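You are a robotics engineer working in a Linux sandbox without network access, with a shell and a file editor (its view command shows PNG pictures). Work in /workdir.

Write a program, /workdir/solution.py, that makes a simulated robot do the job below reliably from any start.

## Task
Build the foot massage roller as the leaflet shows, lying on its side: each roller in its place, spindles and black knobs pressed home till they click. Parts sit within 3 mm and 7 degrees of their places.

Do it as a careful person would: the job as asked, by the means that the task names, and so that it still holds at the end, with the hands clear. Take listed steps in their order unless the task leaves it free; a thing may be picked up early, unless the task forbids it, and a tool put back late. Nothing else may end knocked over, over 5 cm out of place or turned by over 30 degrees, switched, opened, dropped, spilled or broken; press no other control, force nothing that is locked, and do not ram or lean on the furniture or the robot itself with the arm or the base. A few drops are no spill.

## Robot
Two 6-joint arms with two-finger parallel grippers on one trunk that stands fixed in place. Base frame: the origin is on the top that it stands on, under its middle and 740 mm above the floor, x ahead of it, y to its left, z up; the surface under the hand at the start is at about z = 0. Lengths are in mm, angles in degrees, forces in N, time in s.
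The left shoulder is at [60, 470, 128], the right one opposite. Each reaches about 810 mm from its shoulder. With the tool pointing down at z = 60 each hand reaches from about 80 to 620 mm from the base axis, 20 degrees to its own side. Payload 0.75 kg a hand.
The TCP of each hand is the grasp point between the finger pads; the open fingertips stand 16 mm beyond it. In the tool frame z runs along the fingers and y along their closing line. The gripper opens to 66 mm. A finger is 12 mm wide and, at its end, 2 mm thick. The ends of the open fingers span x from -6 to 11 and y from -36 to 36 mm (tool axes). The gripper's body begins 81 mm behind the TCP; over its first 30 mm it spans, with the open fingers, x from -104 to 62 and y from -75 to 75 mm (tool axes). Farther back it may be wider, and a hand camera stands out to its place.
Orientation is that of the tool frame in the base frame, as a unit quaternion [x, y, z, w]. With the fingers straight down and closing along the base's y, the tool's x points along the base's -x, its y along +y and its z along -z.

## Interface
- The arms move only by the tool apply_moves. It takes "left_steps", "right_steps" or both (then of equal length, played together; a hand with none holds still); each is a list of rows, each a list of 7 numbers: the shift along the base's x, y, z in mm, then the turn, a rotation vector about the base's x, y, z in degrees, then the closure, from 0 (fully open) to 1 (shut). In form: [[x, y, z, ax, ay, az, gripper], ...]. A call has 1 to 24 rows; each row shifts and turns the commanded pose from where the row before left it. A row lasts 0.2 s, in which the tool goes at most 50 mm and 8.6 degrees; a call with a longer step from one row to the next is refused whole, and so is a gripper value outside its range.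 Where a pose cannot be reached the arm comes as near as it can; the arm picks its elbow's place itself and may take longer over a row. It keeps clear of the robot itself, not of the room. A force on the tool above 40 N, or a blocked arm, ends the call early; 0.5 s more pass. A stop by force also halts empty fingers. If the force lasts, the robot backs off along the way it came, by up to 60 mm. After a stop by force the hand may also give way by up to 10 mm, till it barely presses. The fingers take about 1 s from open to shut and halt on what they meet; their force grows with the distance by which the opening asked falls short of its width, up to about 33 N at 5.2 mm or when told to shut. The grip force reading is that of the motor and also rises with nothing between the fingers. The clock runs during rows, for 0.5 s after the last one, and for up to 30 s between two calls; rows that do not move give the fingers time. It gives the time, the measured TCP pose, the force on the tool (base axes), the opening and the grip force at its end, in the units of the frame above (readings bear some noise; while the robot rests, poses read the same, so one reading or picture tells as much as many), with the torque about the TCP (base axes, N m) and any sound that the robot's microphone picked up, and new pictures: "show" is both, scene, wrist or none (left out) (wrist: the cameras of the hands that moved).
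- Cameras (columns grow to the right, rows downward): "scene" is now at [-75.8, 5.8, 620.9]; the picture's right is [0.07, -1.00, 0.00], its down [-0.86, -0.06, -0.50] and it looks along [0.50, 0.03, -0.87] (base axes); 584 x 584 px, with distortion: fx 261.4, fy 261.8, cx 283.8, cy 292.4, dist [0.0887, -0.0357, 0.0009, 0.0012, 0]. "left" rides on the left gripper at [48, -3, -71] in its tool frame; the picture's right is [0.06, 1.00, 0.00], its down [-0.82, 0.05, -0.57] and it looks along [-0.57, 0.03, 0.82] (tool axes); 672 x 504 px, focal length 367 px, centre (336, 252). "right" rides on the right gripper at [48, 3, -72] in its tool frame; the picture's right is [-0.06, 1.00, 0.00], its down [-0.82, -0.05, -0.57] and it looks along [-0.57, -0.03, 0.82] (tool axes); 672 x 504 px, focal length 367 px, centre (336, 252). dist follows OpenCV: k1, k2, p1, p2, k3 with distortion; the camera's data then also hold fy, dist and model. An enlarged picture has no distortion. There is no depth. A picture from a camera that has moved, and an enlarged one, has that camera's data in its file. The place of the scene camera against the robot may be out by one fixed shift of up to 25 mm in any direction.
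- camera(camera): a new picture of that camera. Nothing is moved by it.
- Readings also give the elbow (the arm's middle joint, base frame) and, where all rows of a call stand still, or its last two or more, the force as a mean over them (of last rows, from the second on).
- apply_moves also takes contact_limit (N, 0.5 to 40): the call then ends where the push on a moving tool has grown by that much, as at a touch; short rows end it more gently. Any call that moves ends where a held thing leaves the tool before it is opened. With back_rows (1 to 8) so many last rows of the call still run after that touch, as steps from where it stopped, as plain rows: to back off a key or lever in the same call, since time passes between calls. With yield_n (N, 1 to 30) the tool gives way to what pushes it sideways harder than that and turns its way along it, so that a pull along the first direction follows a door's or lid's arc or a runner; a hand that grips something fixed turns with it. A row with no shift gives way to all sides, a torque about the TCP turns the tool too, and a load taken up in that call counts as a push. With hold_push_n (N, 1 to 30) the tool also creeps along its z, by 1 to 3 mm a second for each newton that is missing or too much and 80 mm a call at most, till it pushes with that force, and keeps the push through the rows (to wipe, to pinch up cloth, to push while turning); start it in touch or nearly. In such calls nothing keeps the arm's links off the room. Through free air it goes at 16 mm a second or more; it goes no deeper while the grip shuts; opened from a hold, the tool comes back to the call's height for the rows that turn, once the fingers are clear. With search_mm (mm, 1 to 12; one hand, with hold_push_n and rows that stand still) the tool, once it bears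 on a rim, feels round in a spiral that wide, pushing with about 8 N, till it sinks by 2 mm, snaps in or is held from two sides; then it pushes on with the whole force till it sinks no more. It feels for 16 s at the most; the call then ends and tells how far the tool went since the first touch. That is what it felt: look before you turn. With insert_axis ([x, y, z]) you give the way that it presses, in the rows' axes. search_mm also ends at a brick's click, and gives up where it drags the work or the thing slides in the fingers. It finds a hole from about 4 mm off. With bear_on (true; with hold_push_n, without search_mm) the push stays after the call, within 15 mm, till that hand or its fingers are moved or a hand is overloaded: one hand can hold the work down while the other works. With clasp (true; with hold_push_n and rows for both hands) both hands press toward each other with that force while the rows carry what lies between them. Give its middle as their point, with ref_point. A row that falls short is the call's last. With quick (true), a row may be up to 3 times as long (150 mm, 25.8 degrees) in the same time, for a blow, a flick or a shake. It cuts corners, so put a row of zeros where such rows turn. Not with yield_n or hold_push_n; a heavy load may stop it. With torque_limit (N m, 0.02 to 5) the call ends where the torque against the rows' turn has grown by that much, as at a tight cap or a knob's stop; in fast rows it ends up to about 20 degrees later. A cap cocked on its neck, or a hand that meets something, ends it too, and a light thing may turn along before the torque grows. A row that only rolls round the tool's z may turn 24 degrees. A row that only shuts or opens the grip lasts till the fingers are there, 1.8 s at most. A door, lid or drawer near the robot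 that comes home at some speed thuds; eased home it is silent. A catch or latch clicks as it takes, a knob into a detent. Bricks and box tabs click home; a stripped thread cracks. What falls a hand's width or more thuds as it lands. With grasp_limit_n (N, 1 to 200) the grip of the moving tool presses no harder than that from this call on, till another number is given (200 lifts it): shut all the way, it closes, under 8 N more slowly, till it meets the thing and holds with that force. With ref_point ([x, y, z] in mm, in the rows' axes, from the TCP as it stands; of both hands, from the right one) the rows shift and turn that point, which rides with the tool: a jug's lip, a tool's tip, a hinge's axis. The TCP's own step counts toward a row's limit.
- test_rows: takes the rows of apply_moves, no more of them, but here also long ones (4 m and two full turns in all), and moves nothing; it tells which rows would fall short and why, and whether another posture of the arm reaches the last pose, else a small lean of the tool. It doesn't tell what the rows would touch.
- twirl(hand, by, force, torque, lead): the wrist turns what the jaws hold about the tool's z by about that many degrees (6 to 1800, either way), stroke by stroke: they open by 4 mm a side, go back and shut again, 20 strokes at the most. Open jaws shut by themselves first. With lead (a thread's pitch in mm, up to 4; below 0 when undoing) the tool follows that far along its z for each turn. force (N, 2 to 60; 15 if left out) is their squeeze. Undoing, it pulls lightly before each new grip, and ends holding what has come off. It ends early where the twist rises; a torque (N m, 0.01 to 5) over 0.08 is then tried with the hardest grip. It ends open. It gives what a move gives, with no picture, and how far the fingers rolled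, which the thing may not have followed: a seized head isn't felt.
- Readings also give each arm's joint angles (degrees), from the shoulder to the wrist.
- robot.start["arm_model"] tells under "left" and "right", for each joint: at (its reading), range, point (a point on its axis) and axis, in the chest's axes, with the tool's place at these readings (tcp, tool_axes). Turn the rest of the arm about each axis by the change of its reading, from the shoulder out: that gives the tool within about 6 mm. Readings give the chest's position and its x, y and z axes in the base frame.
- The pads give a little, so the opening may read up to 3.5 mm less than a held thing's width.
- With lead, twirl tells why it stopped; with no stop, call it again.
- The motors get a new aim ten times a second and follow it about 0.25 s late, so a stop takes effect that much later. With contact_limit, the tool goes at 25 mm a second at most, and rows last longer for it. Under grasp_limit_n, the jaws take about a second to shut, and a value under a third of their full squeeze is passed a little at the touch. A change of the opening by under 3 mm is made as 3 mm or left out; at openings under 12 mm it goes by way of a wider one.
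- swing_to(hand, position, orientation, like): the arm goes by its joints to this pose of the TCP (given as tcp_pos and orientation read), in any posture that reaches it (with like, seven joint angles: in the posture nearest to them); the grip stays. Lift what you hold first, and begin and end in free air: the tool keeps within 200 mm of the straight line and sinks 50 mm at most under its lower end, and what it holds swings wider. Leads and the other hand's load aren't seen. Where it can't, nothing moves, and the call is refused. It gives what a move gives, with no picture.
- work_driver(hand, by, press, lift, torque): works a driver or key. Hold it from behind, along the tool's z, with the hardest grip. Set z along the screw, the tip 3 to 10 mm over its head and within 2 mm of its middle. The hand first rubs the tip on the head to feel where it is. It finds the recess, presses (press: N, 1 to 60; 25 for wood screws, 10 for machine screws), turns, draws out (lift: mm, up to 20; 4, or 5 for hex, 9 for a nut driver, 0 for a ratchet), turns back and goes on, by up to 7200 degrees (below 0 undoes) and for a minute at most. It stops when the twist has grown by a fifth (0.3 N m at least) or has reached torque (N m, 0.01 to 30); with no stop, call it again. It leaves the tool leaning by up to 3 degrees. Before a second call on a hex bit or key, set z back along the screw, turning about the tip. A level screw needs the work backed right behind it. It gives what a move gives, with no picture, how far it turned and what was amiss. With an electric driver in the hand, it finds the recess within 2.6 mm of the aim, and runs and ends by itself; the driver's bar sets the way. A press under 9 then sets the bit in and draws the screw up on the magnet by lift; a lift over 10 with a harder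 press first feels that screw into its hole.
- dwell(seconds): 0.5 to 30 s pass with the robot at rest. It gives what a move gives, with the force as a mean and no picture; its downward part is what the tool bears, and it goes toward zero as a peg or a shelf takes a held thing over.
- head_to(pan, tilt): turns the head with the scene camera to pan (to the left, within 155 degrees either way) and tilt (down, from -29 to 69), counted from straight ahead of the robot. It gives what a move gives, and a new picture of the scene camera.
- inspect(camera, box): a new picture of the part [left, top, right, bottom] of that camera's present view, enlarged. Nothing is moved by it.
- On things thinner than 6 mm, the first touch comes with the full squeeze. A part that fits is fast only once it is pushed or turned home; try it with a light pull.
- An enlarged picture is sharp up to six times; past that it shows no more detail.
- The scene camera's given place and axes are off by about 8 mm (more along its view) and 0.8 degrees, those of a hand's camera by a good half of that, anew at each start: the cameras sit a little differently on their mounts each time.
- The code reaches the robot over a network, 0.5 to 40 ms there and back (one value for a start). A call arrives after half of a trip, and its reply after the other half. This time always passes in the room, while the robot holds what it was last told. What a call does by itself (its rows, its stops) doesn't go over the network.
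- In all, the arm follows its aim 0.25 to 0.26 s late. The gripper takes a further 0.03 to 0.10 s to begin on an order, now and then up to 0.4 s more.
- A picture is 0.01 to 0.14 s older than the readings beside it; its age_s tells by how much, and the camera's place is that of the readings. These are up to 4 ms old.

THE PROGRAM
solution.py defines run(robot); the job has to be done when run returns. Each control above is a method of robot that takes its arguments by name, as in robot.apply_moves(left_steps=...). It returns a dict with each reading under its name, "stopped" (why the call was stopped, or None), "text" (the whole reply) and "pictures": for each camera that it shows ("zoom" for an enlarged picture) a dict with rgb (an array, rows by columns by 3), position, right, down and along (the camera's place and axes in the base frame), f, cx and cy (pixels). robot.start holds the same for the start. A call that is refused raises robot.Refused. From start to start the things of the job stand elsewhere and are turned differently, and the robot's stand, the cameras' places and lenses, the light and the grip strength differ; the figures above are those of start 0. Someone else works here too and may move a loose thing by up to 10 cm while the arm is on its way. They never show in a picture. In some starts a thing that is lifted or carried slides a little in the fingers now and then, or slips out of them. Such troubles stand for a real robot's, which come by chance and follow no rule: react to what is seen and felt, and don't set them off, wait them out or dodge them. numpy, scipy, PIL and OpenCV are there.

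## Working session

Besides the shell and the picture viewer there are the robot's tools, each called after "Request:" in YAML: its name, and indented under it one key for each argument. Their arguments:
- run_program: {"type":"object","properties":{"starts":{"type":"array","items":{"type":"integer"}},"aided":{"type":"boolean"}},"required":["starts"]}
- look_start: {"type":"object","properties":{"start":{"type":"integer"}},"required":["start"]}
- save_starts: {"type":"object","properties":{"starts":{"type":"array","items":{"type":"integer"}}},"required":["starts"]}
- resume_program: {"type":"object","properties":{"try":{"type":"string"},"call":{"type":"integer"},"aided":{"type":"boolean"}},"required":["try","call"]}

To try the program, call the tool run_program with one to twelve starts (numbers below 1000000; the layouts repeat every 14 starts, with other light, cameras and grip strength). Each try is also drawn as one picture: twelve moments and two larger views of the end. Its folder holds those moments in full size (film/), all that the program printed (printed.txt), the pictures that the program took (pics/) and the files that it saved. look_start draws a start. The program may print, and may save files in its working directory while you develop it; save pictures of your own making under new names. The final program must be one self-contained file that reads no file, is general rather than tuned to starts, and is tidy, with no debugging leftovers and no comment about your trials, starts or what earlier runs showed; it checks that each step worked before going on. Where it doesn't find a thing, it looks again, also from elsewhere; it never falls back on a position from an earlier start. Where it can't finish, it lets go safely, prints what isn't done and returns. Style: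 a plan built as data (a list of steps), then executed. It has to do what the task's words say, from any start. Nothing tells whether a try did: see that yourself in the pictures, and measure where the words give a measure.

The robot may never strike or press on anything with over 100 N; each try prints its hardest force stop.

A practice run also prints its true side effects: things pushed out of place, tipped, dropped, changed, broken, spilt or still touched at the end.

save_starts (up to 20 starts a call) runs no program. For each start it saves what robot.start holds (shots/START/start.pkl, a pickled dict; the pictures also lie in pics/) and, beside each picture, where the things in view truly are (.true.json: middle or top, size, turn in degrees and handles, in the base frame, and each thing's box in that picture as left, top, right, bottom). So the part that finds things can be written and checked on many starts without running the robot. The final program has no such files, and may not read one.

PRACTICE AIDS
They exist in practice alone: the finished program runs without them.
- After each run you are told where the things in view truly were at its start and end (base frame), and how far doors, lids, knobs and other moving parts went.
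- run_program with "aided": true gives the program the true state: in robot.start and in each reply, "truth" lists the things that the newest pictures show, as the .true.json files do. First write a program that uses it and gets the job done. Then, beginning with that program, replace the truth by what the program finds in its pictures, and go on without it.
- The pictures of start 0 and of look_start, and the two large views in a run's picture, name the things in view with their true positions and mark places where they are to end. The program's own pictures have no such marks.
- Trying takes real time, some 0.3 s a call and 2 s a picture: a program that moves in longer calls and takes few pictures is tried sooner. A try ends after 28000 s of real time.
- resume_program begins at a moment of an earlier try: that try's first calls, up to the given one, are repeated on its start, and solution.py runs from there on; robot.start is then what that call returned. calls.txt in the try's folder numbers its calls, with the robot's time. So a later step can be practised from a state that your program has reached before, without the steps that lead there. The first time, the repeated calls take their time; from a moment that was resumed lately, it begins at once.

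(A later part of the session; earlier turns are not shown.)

```bash
cd /workdir/dev; cat src/40_survey.py src/50_routes.py src/60_calibration.py
```

```text
# ---------------------------------------------------------------- finding the things on the table

LARGE_THINGS = ["dark cheek", "pale cheek", "rack"]
SMALL_PARTS = ["ball roller", "ribbed roller", "studded roller", "spool roller", "knob", "spindle"]


class SceneCamera:
    """The head's camera, turned to the table for good, and the error of its given pose."""

    def __init__(self, robot):
        self.robot, self.error = robot, np.zeros(6)
        self.whole = robot.head_to(pan=0, tilt=64)["pictures"]["scene"]
        self.given = given_pose(self.whole)

    @property
    def pose(self):
        return screw(self.error, self.given[:3, 3]) @ self.given

    def zoom(self, point, half):
        """An enlarged picture round the point, that many pixels to each side."""
        whole = self.whole
        matrix = np.array([[whole["f"], 0, whole["cx"]], [0, whole["fy"], whole["cy"]], [0, 0, 1]])
        local = carry(inverse(self.pose), [point])
        middle = cv2.projectPoints(local, np.zeros(3), np.zeros(3), matrix, np.array(whole["dist"]))[0].ravel()
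        middle = np.clip(middle, half, np.array(whole["rgb"].shape[1::-1]) - half).astype(int)
        box = [int(v) for v in np.r_[middle - half, middle + half]]
        return self.robot.inspect(camera="scene", box=box)["pictures"]["zoom"]

    def close_up(self, thing):
        reach = np.linalg.norm(thing.skin - thing.middle, axis=1).max() + 20
        half = int(max(50, reach * Lens(self.whole, self.pose).pixels_per_mm(thing.middle)))
        return View(self.zoom(thing.middle, half), self.pose)

    def overview(self):
        """Both halves of the table, joined into one picture."""
        joined = {"f": 560, "cx": 600, "cy": 260, "rgb": np.zeros((620, 1200, 3), np.float32)}
        for y, columns in ((330, slice(0, 600)), (-330, slice(600, 1200))):
            half = self.zoom((130, y, 0), 152)
            scale = joined["f"] / half["f"]
            offset = [joined[key] - 0.5 - scale * (half[key] - 0.5) for key in ("cx", "cy")]
            warped = cv2.warpAffine(balanced(half["rgb"]), np.c_[np.eye(2) * scale, offset], (1200, 620))
            joined["rgb"][:, columns] = warped[:, columns]
        return View(joined, self.pose)


def large_blobs(mask, least):
    """The blobs of a mask that have at least that many pixels."""
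    solid = cv2.morphologyEx(np.uint8(mask > 0.5), cv2.MORPH_OPEN, np.ones((3, 3)))
    _, labels, stats, _ = cv2.connectedComponentsWithStats(solid)
    return np.uint8(np.r_[False, stats[1:, cv2.CC_STAT_AREA] >= least][labels])


def hull_of(mask):
    return cv2.approxPolyDP(cv2.convexHull(cv2.findNonZero(mask)), 3, True)[:, 0]


def leaflet_skin(corners):
    """Points all over the leaflet's stand, which leans back from the side of its outline that is nearest."""
    a, b = min(zip(corners, np.roll(corners, 1, 0)),
               key=lambda side: np.linalg.norm(sum(side)) - 4 * min(np.linalg.norm(side[0] - side[1]), 250))
    back = unit(np.cross([0, 0, 1], b - a))
    back *= np.sign(back @ a)
    along, depth = grid(span(-10, np.linalg.norm(b - a) + 10, 1.3), span(-2, 200, 1.3)).T[..., None]
    return a + along * unit(b - a) + depth * back + np.minimum(depth * 1.8 + 5, 330) * [0, 0, 1]


def open_table(view):
    """The pixels in which parts may be looked for, the corners of the table, and the leaflet."""
    mat = large_blobs(view.masks["mat"], 15000)
    if not mat.any():
        raise Setback("the table is not in sight")
    table, leaflet = np.zeros_like(mat), np.zeros((0, 3))
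    paint_hull(table, hull_of(mat), 1)
    table = cv2.erode(table, np.ones((5, 5)))
    paper = large_blobs(view.masks["white"] * (1 - view.masks["pale"]) * table, 600)
    if paper.any():
        paint_hull(table, hull_of(paper), 0, 4)
        leaflet = leaflet_skin(view.at_height(hull_of(paper), 0))
    table[cv2.dilate(large_blobs(view.masks["black"], 1500), np.ones((9, 9))) > 0] = 0
    paint_hull(table, view.project(np.vstack([ring(58, z, 10)[0] for z in (0, 55)])), 0)
    return table, view.at_height(hull_of(mat), 0), leaflet


def blobs_like(view, table, shape):
    """Where blobs of the shape's colour lie, the thickest first, and which way each stretches."""
    mask = cv2.morphologyEx(np.uint8(view.masks[shape.colour] * table > 0.4), cv2.MORPH_CLOSE, np.ones((3, 3)))
    cv2.drawContours(mask, cv2.findContours(mask, cv2.RETR_EXTERNAL, cv2.CHAIN_APPROX_SIMPLE)[0], -1, 1, -1)
    size = np.sort(shape.high - shape.low)
    pixels = np.argwhere(mask)[:, ::-1]
    points = view.at_height(pixels, size[0] / 2)
    thickness = cv2.distanceTransform(mask, cv2.DIST_L2, 3)[mask > 0] * ((points - view.eye) @ view.pose[:3, 2]) / view.focal
    left = thickness > 0.24 * size[1]
    while left.any():
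        middle = deepest = points[np.argmax(thickness * left)]
        for _ in range(1 if size[2] < 100 else 4):
            near = np.linalg.norm(points - middle, axis=1) < 0.6 * size[2]
            middle = points[near].mean(0)
        stretch = np.linalg.eigh(np.cov(points[near, :2].T))[1][:, 1]
        yield middle, np.arctan2(stretch[1], stretch[0]) / DEG
        left &= ~near & (np.linalg.norm(points - deepest, axis=1) > 0.3 * size[2])


def ways_to_rest(kind, middle, stretch):
    """The poses in which a part may rest there, the usual one first."""
    shape = SHAPES[kind]
    place = shift(*middle[:2]) @ turn("z", stretch)
    if isinstance(shape, Board):
        return [place, place @ turn("z", 180)]
    lying = shift(z=shape.high[0]) @ turn("y", 90) @ shift(z=-shape.height / 2)
    if kind == "spindle":
        return [place @ lying]
    poses = [place] + [place @ turn("z", angle) @ lying for angle in range(0, 180 if shape.bore else 360, 30)]
    return poses if shape.bore else poses + [place @ shift(z=shape.height) @ turn("y", 180)]


def grounded(view, fit, resting):
    """The fit, moved along the line of sight till it is as high and as level as the resting thing."""
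    point = [0, 0, resting.shape.height] if resting.upright else resting.shape.middle
    levelled = turn("z", twist_between(resting.pose, fit.thing.pose)[5] / DEG) @ resting.pose
    target = view.at_height(view.project(carry(fit.thing.pose, [point])), carry(levelled, point)[2])[0]
    return fit._replace(thing=resting.at(shift(*(target - carry(levelled, point))) @ levelled))


def identify(view, kind, middle, stretch, others, enough=0.7):
    """The best fit of a part at that place, however it rests."""
    fits, long = [], np.ptp(SHAPES[kind].skin) > 100
    for pose in ways_to_rest(kind, middle, stretch):
        thing = Thing(kind, pose)
        spread = np.diag(sigmas(15, [0.5, 0.5, 8]) if long else sigmas(4, [0.5, 0.5, 12]))
        fits.append(grounded(view, track(view, thing, spread, others), thing))
        if not long and fits[0].edges > enough:
            break
    return max(fits, key=lambda fit: fit.merit + 0.04 * fit.thing.upright)


def cross_off(view, table, thing):
    for shape, pose in thing.solids:
        paint_hull(table, view.project(carry(pose, shape.skin[::3])), 0, 3)


def find_large(view, table, kind, known, others):
    """Finds a cheek or the rack: where it was, or else anywhere."""
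    fits = [track(view, known, on_table(3, 1), others)] if known else []
    if not fits or fits[0].merit < 0.6:
        if known:
            fits.append(track(view, search(view, known, on_table(45, 20), others, 3000), on_table(3, 1), others))
        if not known or len(known.pieces) == 1:
            blobs = itertools.islice(blobs_like(view, table, SHAPES[kind]), 4)
            fits += [identify(view, kind, middle, stretch, others) for middle, stretch in blobs]
    best = max(fits, key=lambda fit: fit.merit, default=None)
    return best.thing if best and best.merit > 0.45 else None


def spindles_in(rack):
    return [Thing("spindle", rack.pose @ slot) for slot in RACK_SLOTS]


def recalled(view, known, rack):
    """The known things, but for those whose place the picture shows bare. A rack is full at first."""
    before = one_of(known, "rack")
    if rack and not before:
        known = known + spindles_in(rack)
    elif rack:
        moved = rack.pose @ inverse(before.pose)
        known = [thing.at(moved @ thing.pose) if thing.kind == "spindle" and thing.upright else thing for thing in known]
    return [thing for thing in known if sample(view.masks["mat"], view.project(thing.skin[::9])).mean() < 0.6]


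def find_things(view, table, known, wanted):
    """Everything on the table. wanted tells how many loose things of each kind there have to be."""
    found = []
    for kind in LARGE_THINGS:
        thing = find_large(view, table, kind, one_of(known, kind), found) if wanted[kind] else None
        if thing:
            cross_off(view, table, thing)
            found.append(thing)
    rack = one_of(found, "rack")
    known = recalled(view, known, rack)
    for thing in known:
        if thing.kind == "spindle" and thing.upright:
            cross_off(view, table, thing)
    for kind in LARGE_THINGS + SMALL_PARTS:
        missing = wanted[kind] - sum(thing.kind == kind for thing in found)
        if not missing:
            continue
        blobs = itertools.islice(blobs_like(view, table, SHAPES[kind]), missing + 3 if kind in SMALL_PARTS else 0)
        fits = [identify(view, kind, middle, stretch, found, 0.55) for middle, stretch in blobs]
        rated = [(fit.merit, fit.thing) for fit in fits] + [(0.58, thing) for thing in known if thing.kind == kind]
        if kind == "spindle" and rack:
            rated += [(fit_edges(view, thing, thing, np.diag(sigmas(2, 0.7)), [rack]).edges, thing) for thing in spindles_in(rack)]
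        for merit, thing in sorted(rated, key=lambda rating: -rating[0]):
            if missing and merit > 0.48 and not any(thing.clashes_with(other) for other in found):
                cross_off(view, table, thing)
                found.append(thing)
                missing -= 1
    return found

# ---------------------------------------------------------------- keeping clear of things

MAST = np.vstack([grid(span(-50, 50, 1.5), span(-50, 50, 1.5), [60]), grid(span(-150, 30, 1.5), span(-30, 30, 1.5), [700])])
MAST = MAST[(MAST[:, 2] > 60) | (np.hypot(MAST[:, 0], MAST[:, 1]) < 51)]
WIDE, HEADROOM = 18, 18  # margins, sideways and upward, for a hand on its way


class Terrain:
    """The height of whatever stands on the table, on a grid."""
    CELL, CORNER, SIZE = 2.0, np.array([-450, -800]), (650, 800)

    def __init__(self, skins, floor=0.0):
        points = np.vstack([MAST, *skins])
        self.maps = {0: np.full(self.SIZE, floor, np.float32)}
        np.maximum.at(self.maps[0], self.cells(points), points[:, 2].astype(np.float32))

    def cells(self, points):
        cells = np.round((points[..., :2] - self.CORNER) / self.CELL).astype(int)
        return cells[..., 0].clip(0, self.SIZE[0] - 1), cells[..., 1].clip(0, self.SIZE[1] - 1)

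    def overlap(self, points, margin):
        """How far the points have to rise to be above all that is within the margin of them."""
        if margin not in self.maps:
            size = 2 * int(margin / self.CELL) + 1
            self.maps[margin] = cv2.dilate(self.maps[0], cv2.getStructuringElement(cv2.MORPH_ELLIPSE, (size, size)))
        return float((self.maps[margin][self.cells(points)] - points[:, 2]).max())


def moving_skin(gap, load=None):
    """Points on the hand and what it holds, in the hand's frame."""
    return np.vstack([hand_skin(gap)] + ([load.skin[::5]] if load else []))


def rise_needed(arm, terrain, hand, skin, headroom=HEADROOM):
    return max(0.0, terrain.overlap(np.vstack([carry(hand, skin), arm.forearm_skin(hand)]), WIDE) + headroom)


def route(arm, terrain, start, goal, skin, headroom=HEADROOM):
    """Poses from above the start to above the goal, over and round what is in the way."""
    first, last = arm.solve(start), arm.solve(goal)
    wrist = [0, 0, -WRIST_TO_TCP] - FINGERTIP[:3, 3]
    a, b = carry(start, wrist), carry(goal, wrist)
    length = np.linalg.norm(b - a)
    count = int(max(length / 22, abs(last - first)[3:].max() / (4 * DEG), abs(last - first)[[0, 5]].sum() / (6 * DEG))) + 2
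    shares = np.linspace(0, 1, count)
    turned = [arm.chain(first + (last - first) * share + arm.errors[:6])[0][:3, :3] for share in shares]
    aside = unit(np.cross([0, 0, 1], b - a))
    slack = max(1.0, 0.3 - min(arm.leeway(start), arm.leeway(goal)))
    routes = []
    for bulge in (0, 0.15, -0.15, 0.3, -0.3):
        way = a + np.outer(shares, b - a) + np.outer(np.sin(np.pi * shares).clip(0) ** 0.7, aside * bulge * length)
        hands = np.array([frame(rotation, place - rotation @ wrist) for rotation, place in zip(turned, way)])
        heights = np.array([hand[2, 3] + rise_needed(arm, terrain, hand, skin, headroom) for hand in hands])
        heights = np.minimum(np.maximum.accumulate(heights), np.maximum.accumulate(heights[::-1])[::-1])
        hands[:, 2, 3] = (heights - 15 * abs(np.arange(count)[:, None] - np.arange(count))).max(1)
        cost = arm.strain(hands, slack).max() + hands[:, 2, 3].max() / 40 + 5 * abs(bulge)
        routes.append((cost, hands))
    cost, hands = min(routes, key=lambda option: option[0])
    return hands if np.isfinite(cost) else None


def travel(arm, terrain, goal, headroom=HEADROOM):
    """Goes straight up as far as needed, across, and straight down to the goal."""
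    hands = route(arm, terrain, arm.hand, goal, moving_skin(arm.gap, arm.load), headroom)
    if hands is None:
        raise Setback(f"the {arm.side} arm finds no way there")
    if hands[0, 2, 3] > arm.hand[2, 3] + 3:
        arm.line(hands[0], 12)
    arm.follow(hands[1:])
    if np.any(abs(arm.miss(hands[-1])) > sigmas(3, 2)):
        arm.line(hands[-1])
    if hands[-1, 2, 3] > goal[2, 3] + 3:
        arm.line(goal, 12)


def park(arm, terrain):
    if np.any(abs(arm.miss(arm.berth)) > sigmas(25, 12)):
        travel(arm, terrain, arm.berth)


# ---------------------------------------------------------------- bringing arms and cameras into one frame

Sight = namedtuple("Sight", "arm angles lens owners marks pixels")
SCENE_ERRORS = sigmas(15, 0.8)
PLACE_ERRORS = np.array([30, 30, 10 * DEG])


class Calibration:
    """Finds the errors of the arms and cameras from how they all see the bores and tops of the parts."""

    def __init__(self, arms, scene, things):
        self.arms, self.scene, self.surveyed = arms, scene, list(things)
        self.things, self.sights = list(things), []
        self.priors = np.r_[ARM_ERRORS, ARM_ERRORS, SCENE_ERRORS, np.tile(PLACE_ERRORS, len(things))]
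        self.state, self.covariance = np.zeros(len(self.priors)), np.diag(self.priors ** 2)
        count = len(ARM_ERRORS)
        self.slots = {arms[0]: slice(0, count), arms[1]: slice(count, 2 * count), None: slice(2 * count, 2 * count + 6)}
        self.places = 2 * count + 6 + np.arange(3 * len(things)).reshape(-1, 3)

    def marks_in_sight(self, lens, thing):
        points = carry(thing.pose, thing.shape.marks)
        steep = unit(lens.eye - points)[:, 2] > 0.55
        return lens.shows(points) & steep & thing.upright & (thing.kind != "knob")

    def add(self, view, things, arm=None):
        """Notes where a picture shows the things; tells whether that were enough."""
        owners, marks, pixels = [], [], []
        for index, thing in enumerate(things):
            if self.marks_in_sight(view, thing).any():
                others = things[:index] + things[index + 1:]
                fit = track(view, thing, np.diag(sigmas([2, 2, 2 if arm else 12], 1)), others)
                points = carry(fit.thing.pose, thing.shape.marks)
                shown = self.marks_in_sight(view, fit.thing) & (fit.merit > 0.55) & (fit.share > 0.4)
                shown &= ~rays_blocked(view.eye, points, [solid for other in others for solid in other.solids])
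                owners += [index] * shown.sum()
                marks += list(thing.shape.marks[shown])
                pixels += list(view.project(points[shown]))
        if len(set(owners)) < 2 or len(owners) < 4:
            return False
        self.sights.append(Sight(arm, arm and arm.angles, view, np.array(owners), np.array(marks), np.array(pixels)))
        self.adjust()
        return True

    def misses(self, sight):
        """How far each mark of a sight is from where it is expected, and how that answers the errors."""
        arm, lens = sight.arm, sight.lens
        lens.pose = arm.hand_at(sight.angles) @ arm.camera_on_hand if arm else self.scene.pose
        points = np.array([carry(self.things[i].pose, mark) for i, mark in zip(sight.owners, sight.marks)])
        rates = np.zeros((len(points), 2, len(self.state)))
        rates[..., self.slots[arm]] = -(lens.pixel_rates(points) @ arm.camera_rates(sight.angles) if arm
                                        else lens.pixel_rates(points, lens.eye))
        pivots = np.array([self.things[i].middle for i in sight.owners])
        for row, own, index in zip(rates, lens.pixel_rates(points, pivots), sight.owners):
            row[:, self.places[index]] = own[:, [0, 1, 5]]
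        return sight.pixels - lens.project(points), rates

    def adjust(self):
        for tolerance in (100, 20, 5, 2, 1, 1):
            misses, rates = map(np.concatenate, zip(*map(self.misses, self.sights)))
            weights = np.repeat(1 / (1 + (misses ** 2).sum(1) / tolerance ** 2), 2) / 0.5 ** 2
            rates = rates.reshape(len(weights), -1)
            self.covariance = np.linalg.inv(rates.T @ (rates * weights[:, None]) + np.diag(self.priors ** -2))
            self.state = self.state + self.covariance @ (rates.T @ (weights * misses.ravel()) - self.state / self.priors ** 2)
            for arm in self.arms:
                arm.errors = self.state[self.slots[arm]]
            self.scene.error = self.state[self.slots[None]]
            self.things = [thing.at(screw(np.r_[x, y, 0, 0, 0, angle], thing.middle) @ thing.pose)
                           for thing, (x, y, angle) in zip(self.surveyed, self.state[self.places])]

    def doubt(self, arm, angles, pivot):
        """The covariance of the twist, about the pivot, between the arm's camera and the dark cheek."""
        rates = np.zeros((6, len(self.state)))
        rates[:, self.slots[arm]] = about(arm.camera_rates(angles), np.zeros(3), pivot)
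        rates[:, self.places[0]] = -about(np.eye(6)[:, [0, 1, 5]], self.things[0].middle, pivot)
        return rates @ self.covariance @ rates.T + np.diag(sigmas(1, 0.15) ** 2)

    def look(self, arm):
        view = arm.look()
        near = [thing for thing in self.things if np.linalg.norm(thing.middle - view.eye) < 520]
        if not near:
            return False
        origin = shift(*np.mean([thing.middle for thing in near], 0))
        group = Thing("knob", origin, [(shape, inverse(origin) @ pose) for thing in near for shape, pose in thing.solids])
        spread = 1.3 * np.linalg.cholesky(self.doubt(arm, arm.angles, group.middle))
        group = track(view, search(view, group, spread, (), 4000), spread / 4).thing
        return self.add(view, [thing.at(group.pose @ inverse(origin) @ thing.pose) for thing in self.things], arm)

    def viewpoints(self, arm, terrain, headroom, random):
        """Poses of the hand from which a picture would tell most, the best first."""
        lens, skin, options = arm.lens(), hand_skin(arm.gap), []
        for _ in range(400):
            target = self.things[0 if random.random() < 0.5 else random.integers(len(self.things))].middle
            bearing = np.arctan2(*(target - arm.shoulder)[1::-1]) / DEG
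            hand = pointing(bearing + random.uniform(-130, 130), random.uniform(-15, 45))
            hand = shift(*(target - hand[:3, :3] @ (np.array([-0.3, 0, 1]) * random.uniform(70, 260)))) @ hand
            if arm.leeway(hand) < 3 or rise_needed(arm, terrain, hand, skin, headroom):
                continue
            lens.pose = hand @ arm.camera_on_hand
            points = np.vstack([carry(thing.pose, thing.shape.marks)[self.marks_in_sight(lens, thing)] for thing in self.things])
            if len(points) >= 6:
                rates = lens.pixel_rates(points, target).reshape(-1, 6)
                gain = np.linalg.slogdet(np.eye(6) + rates.T @ rates @ self.doubt(arm, arm.solve(hand), target))[1]
                options.append((gain - 0.3 * arm.strain(hand), hand))
        return [hand for _, hand in sorted(options, key=lambda option: -option[0])]

    def run(self, leaflet, pictures=10):
        random = np.random.default_rng(0)
        for arm in self.arms:
            taken = 0
            for _ in range(2 * pictures):
                floor, headroom = (140, 45) if taken < 2 else (40, 30)
                terrain = Terrain([leaflet] + [thing.skin for thing in self.things], floor)
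                hands = (hand for hand in self.viewpoints(arm, terrain, headroom, random)
                         if route(arm, terrain, arm.hand, hand, hand_skin(arm.gap), headroom) is not None)
                hand = next(hands, None)
                if hand is not None:
                    travel(arm, terrain, hand, headroom)
                    taken += self.look(arm)
                if taken == pictures:
                    break
            park(arm, terrain)
            if taken < pictures / 2:
                raise Setback(f"the {arm.side} hand's camera does not make out the parts")
```

```bash
cd /workdir/dev; cat src/70_planning.py src/80_handling.py
```

```text
# ---------------------------------------------------------------- choosing how to move a part

Grip = namedtuple("Grip", "height depth width opening")  # depth: how far the fingers reach past that height
GRIPS = {
    "dark cheek": Grip(10, 4, 43, 66), "pale cheek": Grip(9, 4, 43, 66),
    "spindle": Grip(102, 6, 10, 26), "knob": Grip(9, 4, 24, 38),
    "ball roller": Grip(18, 6, 37, 51), "ribbed roller": Grip(18, 6, 34, 48),
    "studded roller": Grip(18, 6, 34, 48), "spool roller": Grip(27, 4, 32, 48)}
PLAY = 9  # how much wider than a part the fingers open to leave it
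STAND_OFF = 70  # how far from a part the hand stops to look at it
RELAY_COST = 6  # of setting a part down on its way

Leg = namedtuple("Leg", "arm thing grasp hold seat")  # grasp: the hand on the part before the fingers shut; hold: after


class Seat(namedtuple("Seat", "host place entry")):
    """A place for a part, on a host or on the table, and how far above it the part meets its guide."""

    @property
    def pose(self):
        return self.host.pose @ self.place if self.host else self.place


@functools.lru_cache(None)
def holds(kind):
    """Poses of the hand on a part, in the part's frame, each with its cost."""
    grip, options = GRIPS[kind], []
    if isinstance(SHAPES[kind], Board):
        ways = [(x, 2.3, heading, grip.depth) for x in (0, 25, -25, 48, -48) for heading in (0, 180)]
    else:
        ways = [(0, 0, 0, depth) for depth in ([grip.depth, 1.5] if kind == "spindle" else [grip.depth])]
    tilts = [-50, -35, -20, 0, 10, 20, 30, 40, 48, 55, 61] + [125, 145, 165] * (kind == "knob")
    for (x, y, heading, depth), tilt in itertools.product(ways, tilts):
        hold = shift(x, y, grip.height) @ pointing(heading, tilt) @ shift(z=depth)
        if not SHAPES[kind].contains(carry(shift(z=-3) @ hold, hand_skin(grip.opening))).any():
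            options.append((hold, abs(x) / 20 + 2 * (depth < grip.depth) + 2.5 * (tilt < 0)))
    return options


def stances(thing, hold, skews=(0,)):
    """Poses that are as good as the part's own for a hand that holds it so, and their costs.

    A board that is taken askew turns straight as the fingers shut.
    """
    if isinstance(thing.shape, Board):
        pivot = shift(*carry(hold, [0, 0, -9]))
        return np.array([thing.pose @ pivot @ turn("z", skew) @ inverse(pivot) for skew in skews]), np.abs(skews) / 5
    if abs(thing.pose[2, 2]) > 0.9:
        poses = [thing.pose @ turn("z", spin) for spin in range(0, 360, 10)]
    else:
        ends = [thing.pose] + [thing.pose @ shift(z=thing.shape.height) @ turn("y", 180)] * (thing.kind != "knob")
        closing = np.arctan2(hold[1, 1], hold[0, 1])
        poses = [pose @ turn("z", (np.arctan2(pose[2, 1], pose[2, 0]) - closing) / DEG + side)
                 for pose in ends for side in (90, -90)]
    return np.array(poses), np.zeros(len(poses))


def awkwardness(arm, hands, rise, back=0):
    """The cost of working in these poses, and of rising or backing off from them."""
    lean = np.arccos(np.clip(-hands[:, 2, 2], -1, 1)) / DEG
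    strains = arm.strain(hands), arm.strain(shift(z=rise) @ hands, 1), arm.strain(hands @ shift(z=-back), 1)
    return np.where(lean < 66, (lean / 50) ** 2 + np.dot([0.6, 0.2, 0.2], strains), np.inf)


def room_for(arm, hand, gap):
    """Points on the hand and forearm, lowered the more, the farther they are from the fingertips."""
    skin = hand_skin(gap)
    points = carry(hand, skin) - np.outer(np.linalg.norm(skin[:, ::2], axis=1), [0, 0, 0.04])
    return np.vstack([points, arm.forearm_skin(hand)])


def room_to_take(arm, thing, hand, hold):
    points = room_for(arm, hand, GRIPS[thing.kind].opening)
    points = [points - back * hand[:3, 2] for back in span(0, STAND_OFF, 24)]
    if isinstance(thing.shape, Board):
        points.append(thing.at(shift(z=3) @ hand @ inverse(hold)).skin[::9])
    return np.vstack(points)


def room_to_put(arm, load, hand, seat):
    points = room_for(arm, hand, GRIPS[load.kind].width + PLAY)
    return points if seat.host else np.vstack([points, carry(shift(z=3) @ hand, load.skin[::9])])


def tightness(terrain, points):
    return next((cost for margin, cost in ((16, 0), (8, 0.8), (4, 3)) if terrain.overlap(points, margin) < -0.3), np.inf)


def cheapest(costs, extra):
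    """The least of costs[k] + extra(k), and its k; extra is slow and never below zero."""
    best = np.inf, 0
    for k in np.argsort(costs):
        if costs[k] >= best[0]:
            break
        best = min(best, (costs[k] + extra(k), k))
    return best


def way_to_take(arm, terrain, thing, hold):
    """The cost of taking the part by that hold, and the pose of the hand for it."""
    poses, costs = stances(thing, hold, (0, 5, -5, 10, -10, 15, -15, 20, -20))
    hands = poses @ hold
    cost, k = cheapest(costs + awkwardness(arm, hands, 65, STAND_OFF),
                       lambda k: tightness(terrain, room_to_take(arm, thing, hands[k], hold)))
    return cost, hands[k]


def way_to_put(arm, terrain, load, seat):
    """The cost of seating a load, the pose of the hand for it, and how far short of it the hand has to let go.

    Only a roller may be let go short; it slides down its spindle by itself.
    """
    hold = inverse(load.pose)
    hands = stances(load.at(seat.pose), hold)[0] @ hold
    slides = np.zeros(len(hands))

    def extra(k):
        points = room_to_put(arm, load, hands[k], seat)
        if not (seat.host and isinstance(load.shape, Roller)):
            return tightness(terrain, points)
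        slides[k] = max(0, terrain.overlap(points, 8) + 2)
        return slides[k] / 25 + max(0, slides[k] - 50) / 8 if slides[k] < seat.entry - 22 else np.inf

    cost, k = cheapest(awkwardness(arm, hands, seat.entry + 30), extra)
    return cost, hands[k], slides[k]


def hands_of(leg, terrain):
    """The load of a leg, and the poses of the hand at its start and at its end."""
    load = leg.thing.at(inverse(leg.hold))
    return load, leg.thing.pose @ leg.grasp, way_to_put(leg.arm, terrain, load, leg.seat)[1]


def passable(leg, terrain):
    """Whether the arm finds a way from its berth to the part, on to its seat, and back."""
    load, start, end = hands_of(leg, terrain)
    arm, above = leg.arm, shift(z=leg.seat.entry + 20) @ end
    trips = (arm.berth, start @ shift(z=-STAND_OFF), None), (start, above, load), (above, arm.berth, None)
    return all(route(arm, terrain, a, b, moving_skin(GRIPS[load.kind].width, held)) is not None for a, b, held in trips)


class Choices:
    """The costs of moving one kind of part, for every arm and hold. Doubt shuffles near choices."""

    def __init__(self, arms, kind, doubt=0):
        random = np.random.default_rng(doubt)
        self.kind, self.ways = kind, [(arm, hold, cost + min(doubt, 3) * random.random())
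                                      for arm in arms for hold, cost in holds(kind)]

    def taking(self, terrain, pose):
        return np.array([way_to_take(arm, terrain, Thing(self.kind, pose), hold)[0] + cost for arm, hold, cost in self.ways])

    def putting(self, terrain, seat):
        return np.array([way_to_put(arm, terrain, Thing(self.kind, inverse(hold)), seat)[0] for arm, hold, _ in self.ways])

    def first_passable(self, terrain, thing, seats, costs):
        """The cost and the leg of the cheapest move that can be made; costs has a row for each seat."""
        for index in np.argsort(costs, axis=None)[:40]:
            row, way = np.unravel_index(index, costs.shape)
            if np.isfinite(costs[row, way]):
                arm, hold, _ = self.ways[way]
                leg = Leg(arm, thing, inverse(thing.pose) @ way_to_take(arm, terrain, thing, hold)[1], hold, seats[row])
                if passable(leg, terrain):
                    return costs[row, way], leg
        return np.inf, None

    def direct(self, terrain, thing, goal):
        costs = self.taking(terrain, thing.pose) + self.putting(terrain, goal)
        return self.first_passable(terrain, thing, [goal], costs[None])

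    def by_relay(self, terrain, thing, goal, spots, later):
        """The first leg of a move by way of one or two of the spots; later is the terrain for the legs after it."""
        first = self.taking(terrain, thing.pose)
        if not spots or np.isinf(first).all():
            return np.inf, None
        taking = np.array([self.taking(later, spot.pose) for spot in spots])
        putting = np.array([self.putting(terrain, spot) for spot in spots])
        to_go = (taking + self.putting(later, goal)).min(1)
        to_go = np.minimum(to_go, RELAY_COST + (taking[:, None] + putting + to_go[:, None]).min((1, 2)))
        return self.first_passable(terrain, thing, spots, first + putting + to_go[:, None] + RELAY_COST)


def free_spots(kind, rack, terrain, corners, count=30):
    """Seats where a part of that kind may be set aside."""
    random, spots = np.random.default_rng(0), []
    if kind == "spindle" and rack:
        spots = [Seat(rack, slot, SHAPES["rack"].height - slot[2, 3]) for slot in RACK_SLOTS
                 if terrain.overlap(carry(rack.pose @ slot, [[0, 0, 50]]), 4) < 0]
    for _ in range(3000):
        rests = ways_to_rest(kind, random.uniform((130, -380), (380, 380)), random.uniform(0, 360))
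        pose = rests[1] if kind == "knob" and random.random() < 0.4 else rests[0]
        footprint = carry(pose, SHAPES[kind].skin[::23]) * [1, 1, 0]
        if terrain.overlap(footprint, 22) < 1 and cv2.pointPolygonTest(np.float32(corners[:, :2]), pose[:2, 3], True) > 110:
            spots.append(Seat(None, pose, 0))
        if len(spots) == count:
            break
    return spots


# ---------------------------------------------------------------- taking, seating and pressing

GOOD_FIT = 0.55
TOUCH = 16  # N, the push at which a way that should be free is given up


def spot(arm, thing, others):
    """Where the hand's camera sees a thing that should be about where it was."""
    lean = 1.5 if thing.kind == "spindle" and thing.upright else 0.4
    yaw = 2 if isinstance(thing.shape, Board) else 0.1 if abs(thing.pose[2, 2]) > 0.9 else 5
    fit = track(arm.look(), thing, np.diag(sigmas([3, 3, 1.2], [lean, lean, yaw])), others, 2)
    return fit.thing if fit.merit > GOOD_FIT else None


def take(arm, terrain, leg, others):
    """Takes a part up, if the hand's camera finds it where it should be."""
    thing, grip = leg.thing, GRIPS[leg.thing.kind]
    arm.grip(grip.opening)
    travel(arm, terrain, thing.pose @ leg.grasp @ shift(z=-STAND_OFF))
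    for back in (32, 3):
        thing = spot(arm, thing, others)
        if thing is None or np.linalg.norm(thing.middle - leg.thing.middle) > 12:
            raise Gone(leg.thing)
        goal = thing.pose @ leg.grasp
        arm.line(goal @ shift(z=-back), 12, contact_limit=TOUCH)
        arm.settle(goal @ shift(z=-back), sigmas(2, 1.5))
    arm.settle(goal, sigmas(0.8, 1))
    if np.any(abs(arm.miss(goal)) > sigmas(3, 3)):
        raise Setback(f"the fingers do not get round the {thing.kind}")
    arm.grip(0)
    if not 0.65 * grip.width < arm.gap < grip.width + 4:
        raise Setback(f"the fingers missed the {thing.kind}")
    arm.load = thing.at(inverse(leg.hold))


def measure_load(arm, view):
    """Finds how the part sits in the fingers."""
    hand, load = arm.hand, arm.load.at(arm.hand @ arm.load.pose)
    give = np.kron(np.eye(2), hand[:3, :3]) @ np.diag(sigmas([3, 1, 3], [1, 4, 1]))
    spread = about(give, carry(hand, [0, 0, -5]), load.middle)
    fit = track(view, load, spread, (), 3)
    if fit.merit < 0.7:
        fit = max(fit, track(view, search(view, load, 3 * spread, (), 3000), spread, (), 3), key=lambda fit: fit.merit)
    if fit.merit < GOOD_FIT:
        raise Setback(f"the {load.kind} is not to be made out in the fingers")
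    arm.load = fit.thing.at(inverse(hand) @ fit.thing.pose)
    return fit.thing


def measure_host(view, host, others):
    """Where the hand's camera sees the thing that is worked on."""
    fit = track(view, host, np.diag(sigmas([2.5, 2.5, 1.2], [0.3, 0.3, 0.8])), others, 2)
    if fit.merit < GOOD_FIT - 0.05 or np.linalg.norm(fit.thing.middle - host.middle) > 12:
        raise Setback(f"the {host.kind} is not where it was")
    return fit.thing


def viewpoint(arm, terrain, hand, host, marks):
    """A pose near that one from which the hand's camera sees the marks past the fingers and their load."""
    lens, skin = arm.lens(), moving_skin(arm.gap, arm.load)
    targets = np.vstack([mark + [0, 0, 1] + ring(8, 0, 5)[0] for mark in marks])

    def cost(offset):
        pose = shift(*offset) @ hand
        if arm.leeway(pose) < -1 or terrain.overlap(carry(pose, skin), 12) > -6:
            return np.inf
        lens.pose = pose @ arm.camera_on_hand
        solids = host.solids + (arm.load.at(pose @ arm.load.pose).solids if arm.load else [])
        seen = lens.shows(targets) & ~rays_blocked(lens.eye, targets, solids)
        return np.linalg.norm(offset) / 150 - seen.mean()

    return shift(*min(grid(span(-48, 48, 12), span(-48, 48, 12), [0, 25]), key=cost)) @ hand


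def aligned(hand, load, pose):
    """The pose nearest to the hand's in which its load is in that pose."""
    if isinstance(load.shape, Board):
        return pose @ inverse(load.pose)
    axes = inverse(pose) @ hand @ load.pose
    if axes[2, 2] < 0:
        pose = pose @ shift(z=load.shape.height) @ turn("y", 180)
        axes = inverse(pose) @ hand @ load.pose
    return pose @ turn("z", np.arctan2(axes[1, 0] - axes[0, 1], axes[0, 0] + axes[1, 1]) / DEG) @ inverse(load.pose)


def enter(arm, goal, entry):
    """Feeds the load into or onto its guide; tells whether it went."""
    tip = arm.load.pose[:3, 3]
    tolerance = sigmas([0.4, 0.4, 1], [0.6, 0.6, 0.3 if isinstance(arm.load.shape, Board) else 3])
    arm.line(shift(z=entry + 10) @ goal)
    arm.settle(shift(z=entry + 2.5) @ goal, tolerance, tip)
    for depth in (1.5, 5.5, 5.5):
        if arm.miss(shift(z=entry - depth) @ goal, tip)[2] < -1:
            arm.nudge(shift(z=entry - depth) @ goal, tip, tolerance)
    return arm.miss(shift(z=entry) @ goal, tip)[2] > 3.5


def lower(arm, goal):
    """Lowers the load straight down to the goal."""
    tip = arm.load.pose[:3, 3]
    while (left := -arm.miss(goal, tip)[2]) > 8:
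        arm.line(shift(z=max(left - 35, 3)) @ goal, 8, contact_limit=TOUCH)
        if -arm.miss(goal, tip)[2] > left - 2:
            raise Setback(f"the {arm.load.kind} is stuck on its way down")
    arm.settle(goal, sigmas(1, 1.5), tip, 3)


def release(arm):
    arm.relax()
    arm.load, width = None, GRIPS[arm.load.kind].width
    arm.grip(width + PLAY)
    arm.line(shift(z=20) @ arm.hand, 7)


def put(arm, terrain, seat, others):
    """Seats the load and lets go of it."""
    host = seat.host
    for _ in range(5):
        cost, hand, slide = way_to_put(arm, terrain, arm.load, seat)
        if np.isinf(cost):
            raise Setback(f"the {arm.load.kind} cannot be seated as it is held")
        above = shift(z=seat.entry + 16) @ hand
        mouths = carry(shift(z=seat.entry) @ seat.pose, arm.load.shape.marks * [1, 1, 0])
        travel(arm, terrain, viewpoint(arm, terrain, above, host, mouths) if host else shift(z=10) @ above)
        view = arm.look()
        load = measure_load(arm, view)
        if host:
            seat = seat._replace(host=measure_host(view, host, others + [load]))
        goal = aligned(hand, arm.load, seat.pose)
        if np.any(abs(twist_between(hand, goal)[3:]) > 5 * DEG):
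            continue
        if host:
            if not enter(arm, goal, seat.entry):
                arm.line(above)
                continue
            mouth = carry(inverse(seat.pose), measure_load(arm, arm.look()).pose[:3, 3])
            if np.linalg.norm(mouth[:2]) > 3.5 or mouth[2] > seat.entry - 1.5:
                arm.line(shift(z=12) @ above)
                continue
        lower(arm, shift(z=slide) @ aligned(hand, arm.load, seat.pose))
        release(arm)
        return
    raise Setback(f"the {arm.load.kind} does not go into its place")


def way_to_press(arm, terrain, top):
    """The cost of pressing on that point with the lowest edge of the shut fingers, the hand's pose, and the edge."""
    options = list(itertools.product(range(0, 360, 10), (0, 8, 16, 24, 32, 40, 48)))
    edges = np.array([[4.8 * (tilt > 0), 0, 0] for _, tilt in options])
    hands = np.array([shift(*top) @ pointing(*option) @ shift(*-edge) for option, edge in zip(options, edges)])
    cost, k = cheapest(awkwardness(arm, hands, 40) + 0.3 * (edges[:, 0] > 0),
                       lambda k: tightness(terrain, room_for(arm, shift(z=4) @ hands[k], 0)))
    return cost, hands[k], edges[k]


def press(arms, terrain, assembly, others):
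    """Presses the assembly's newest piece down till it clicks."""
    shape, place = assembly.pieces[-1]
    top = carry(assembly.pose @ place, [0, 0, shape.height])
    (cost, hand, edge), arm = min(((way_to_press(arm, terrain, top), arm) for arm in arms), key=lambda way: way[0][0])
    if np.isinf(cost):
        raise Setback("no hand can get there to press")
    arm.grip(0)
    travel(arm, terrain, viewpoint(arm, terrain, shift(z=25) @ hand, assembly, [top]))
    seen = measure_host(arm.look(), assembly, others)
    hand = shift(*(carry(seen.pose @ place, [0, 0, shape.height]) - top)) @ hand
    tolerance = sigmas([0.5, 0.5, 1], [1.5, 1.5, 5])
    arm.line(shift(z=10) @ hand)
    arm.settle(shift(z=3) @ hand, tolerance, edge)
    arm.nudge(shift(z=-1) @ hand, edge, tolerance)
    arm.bear_down(edge)
    arm.line(shift(z=20) @ hand)
```

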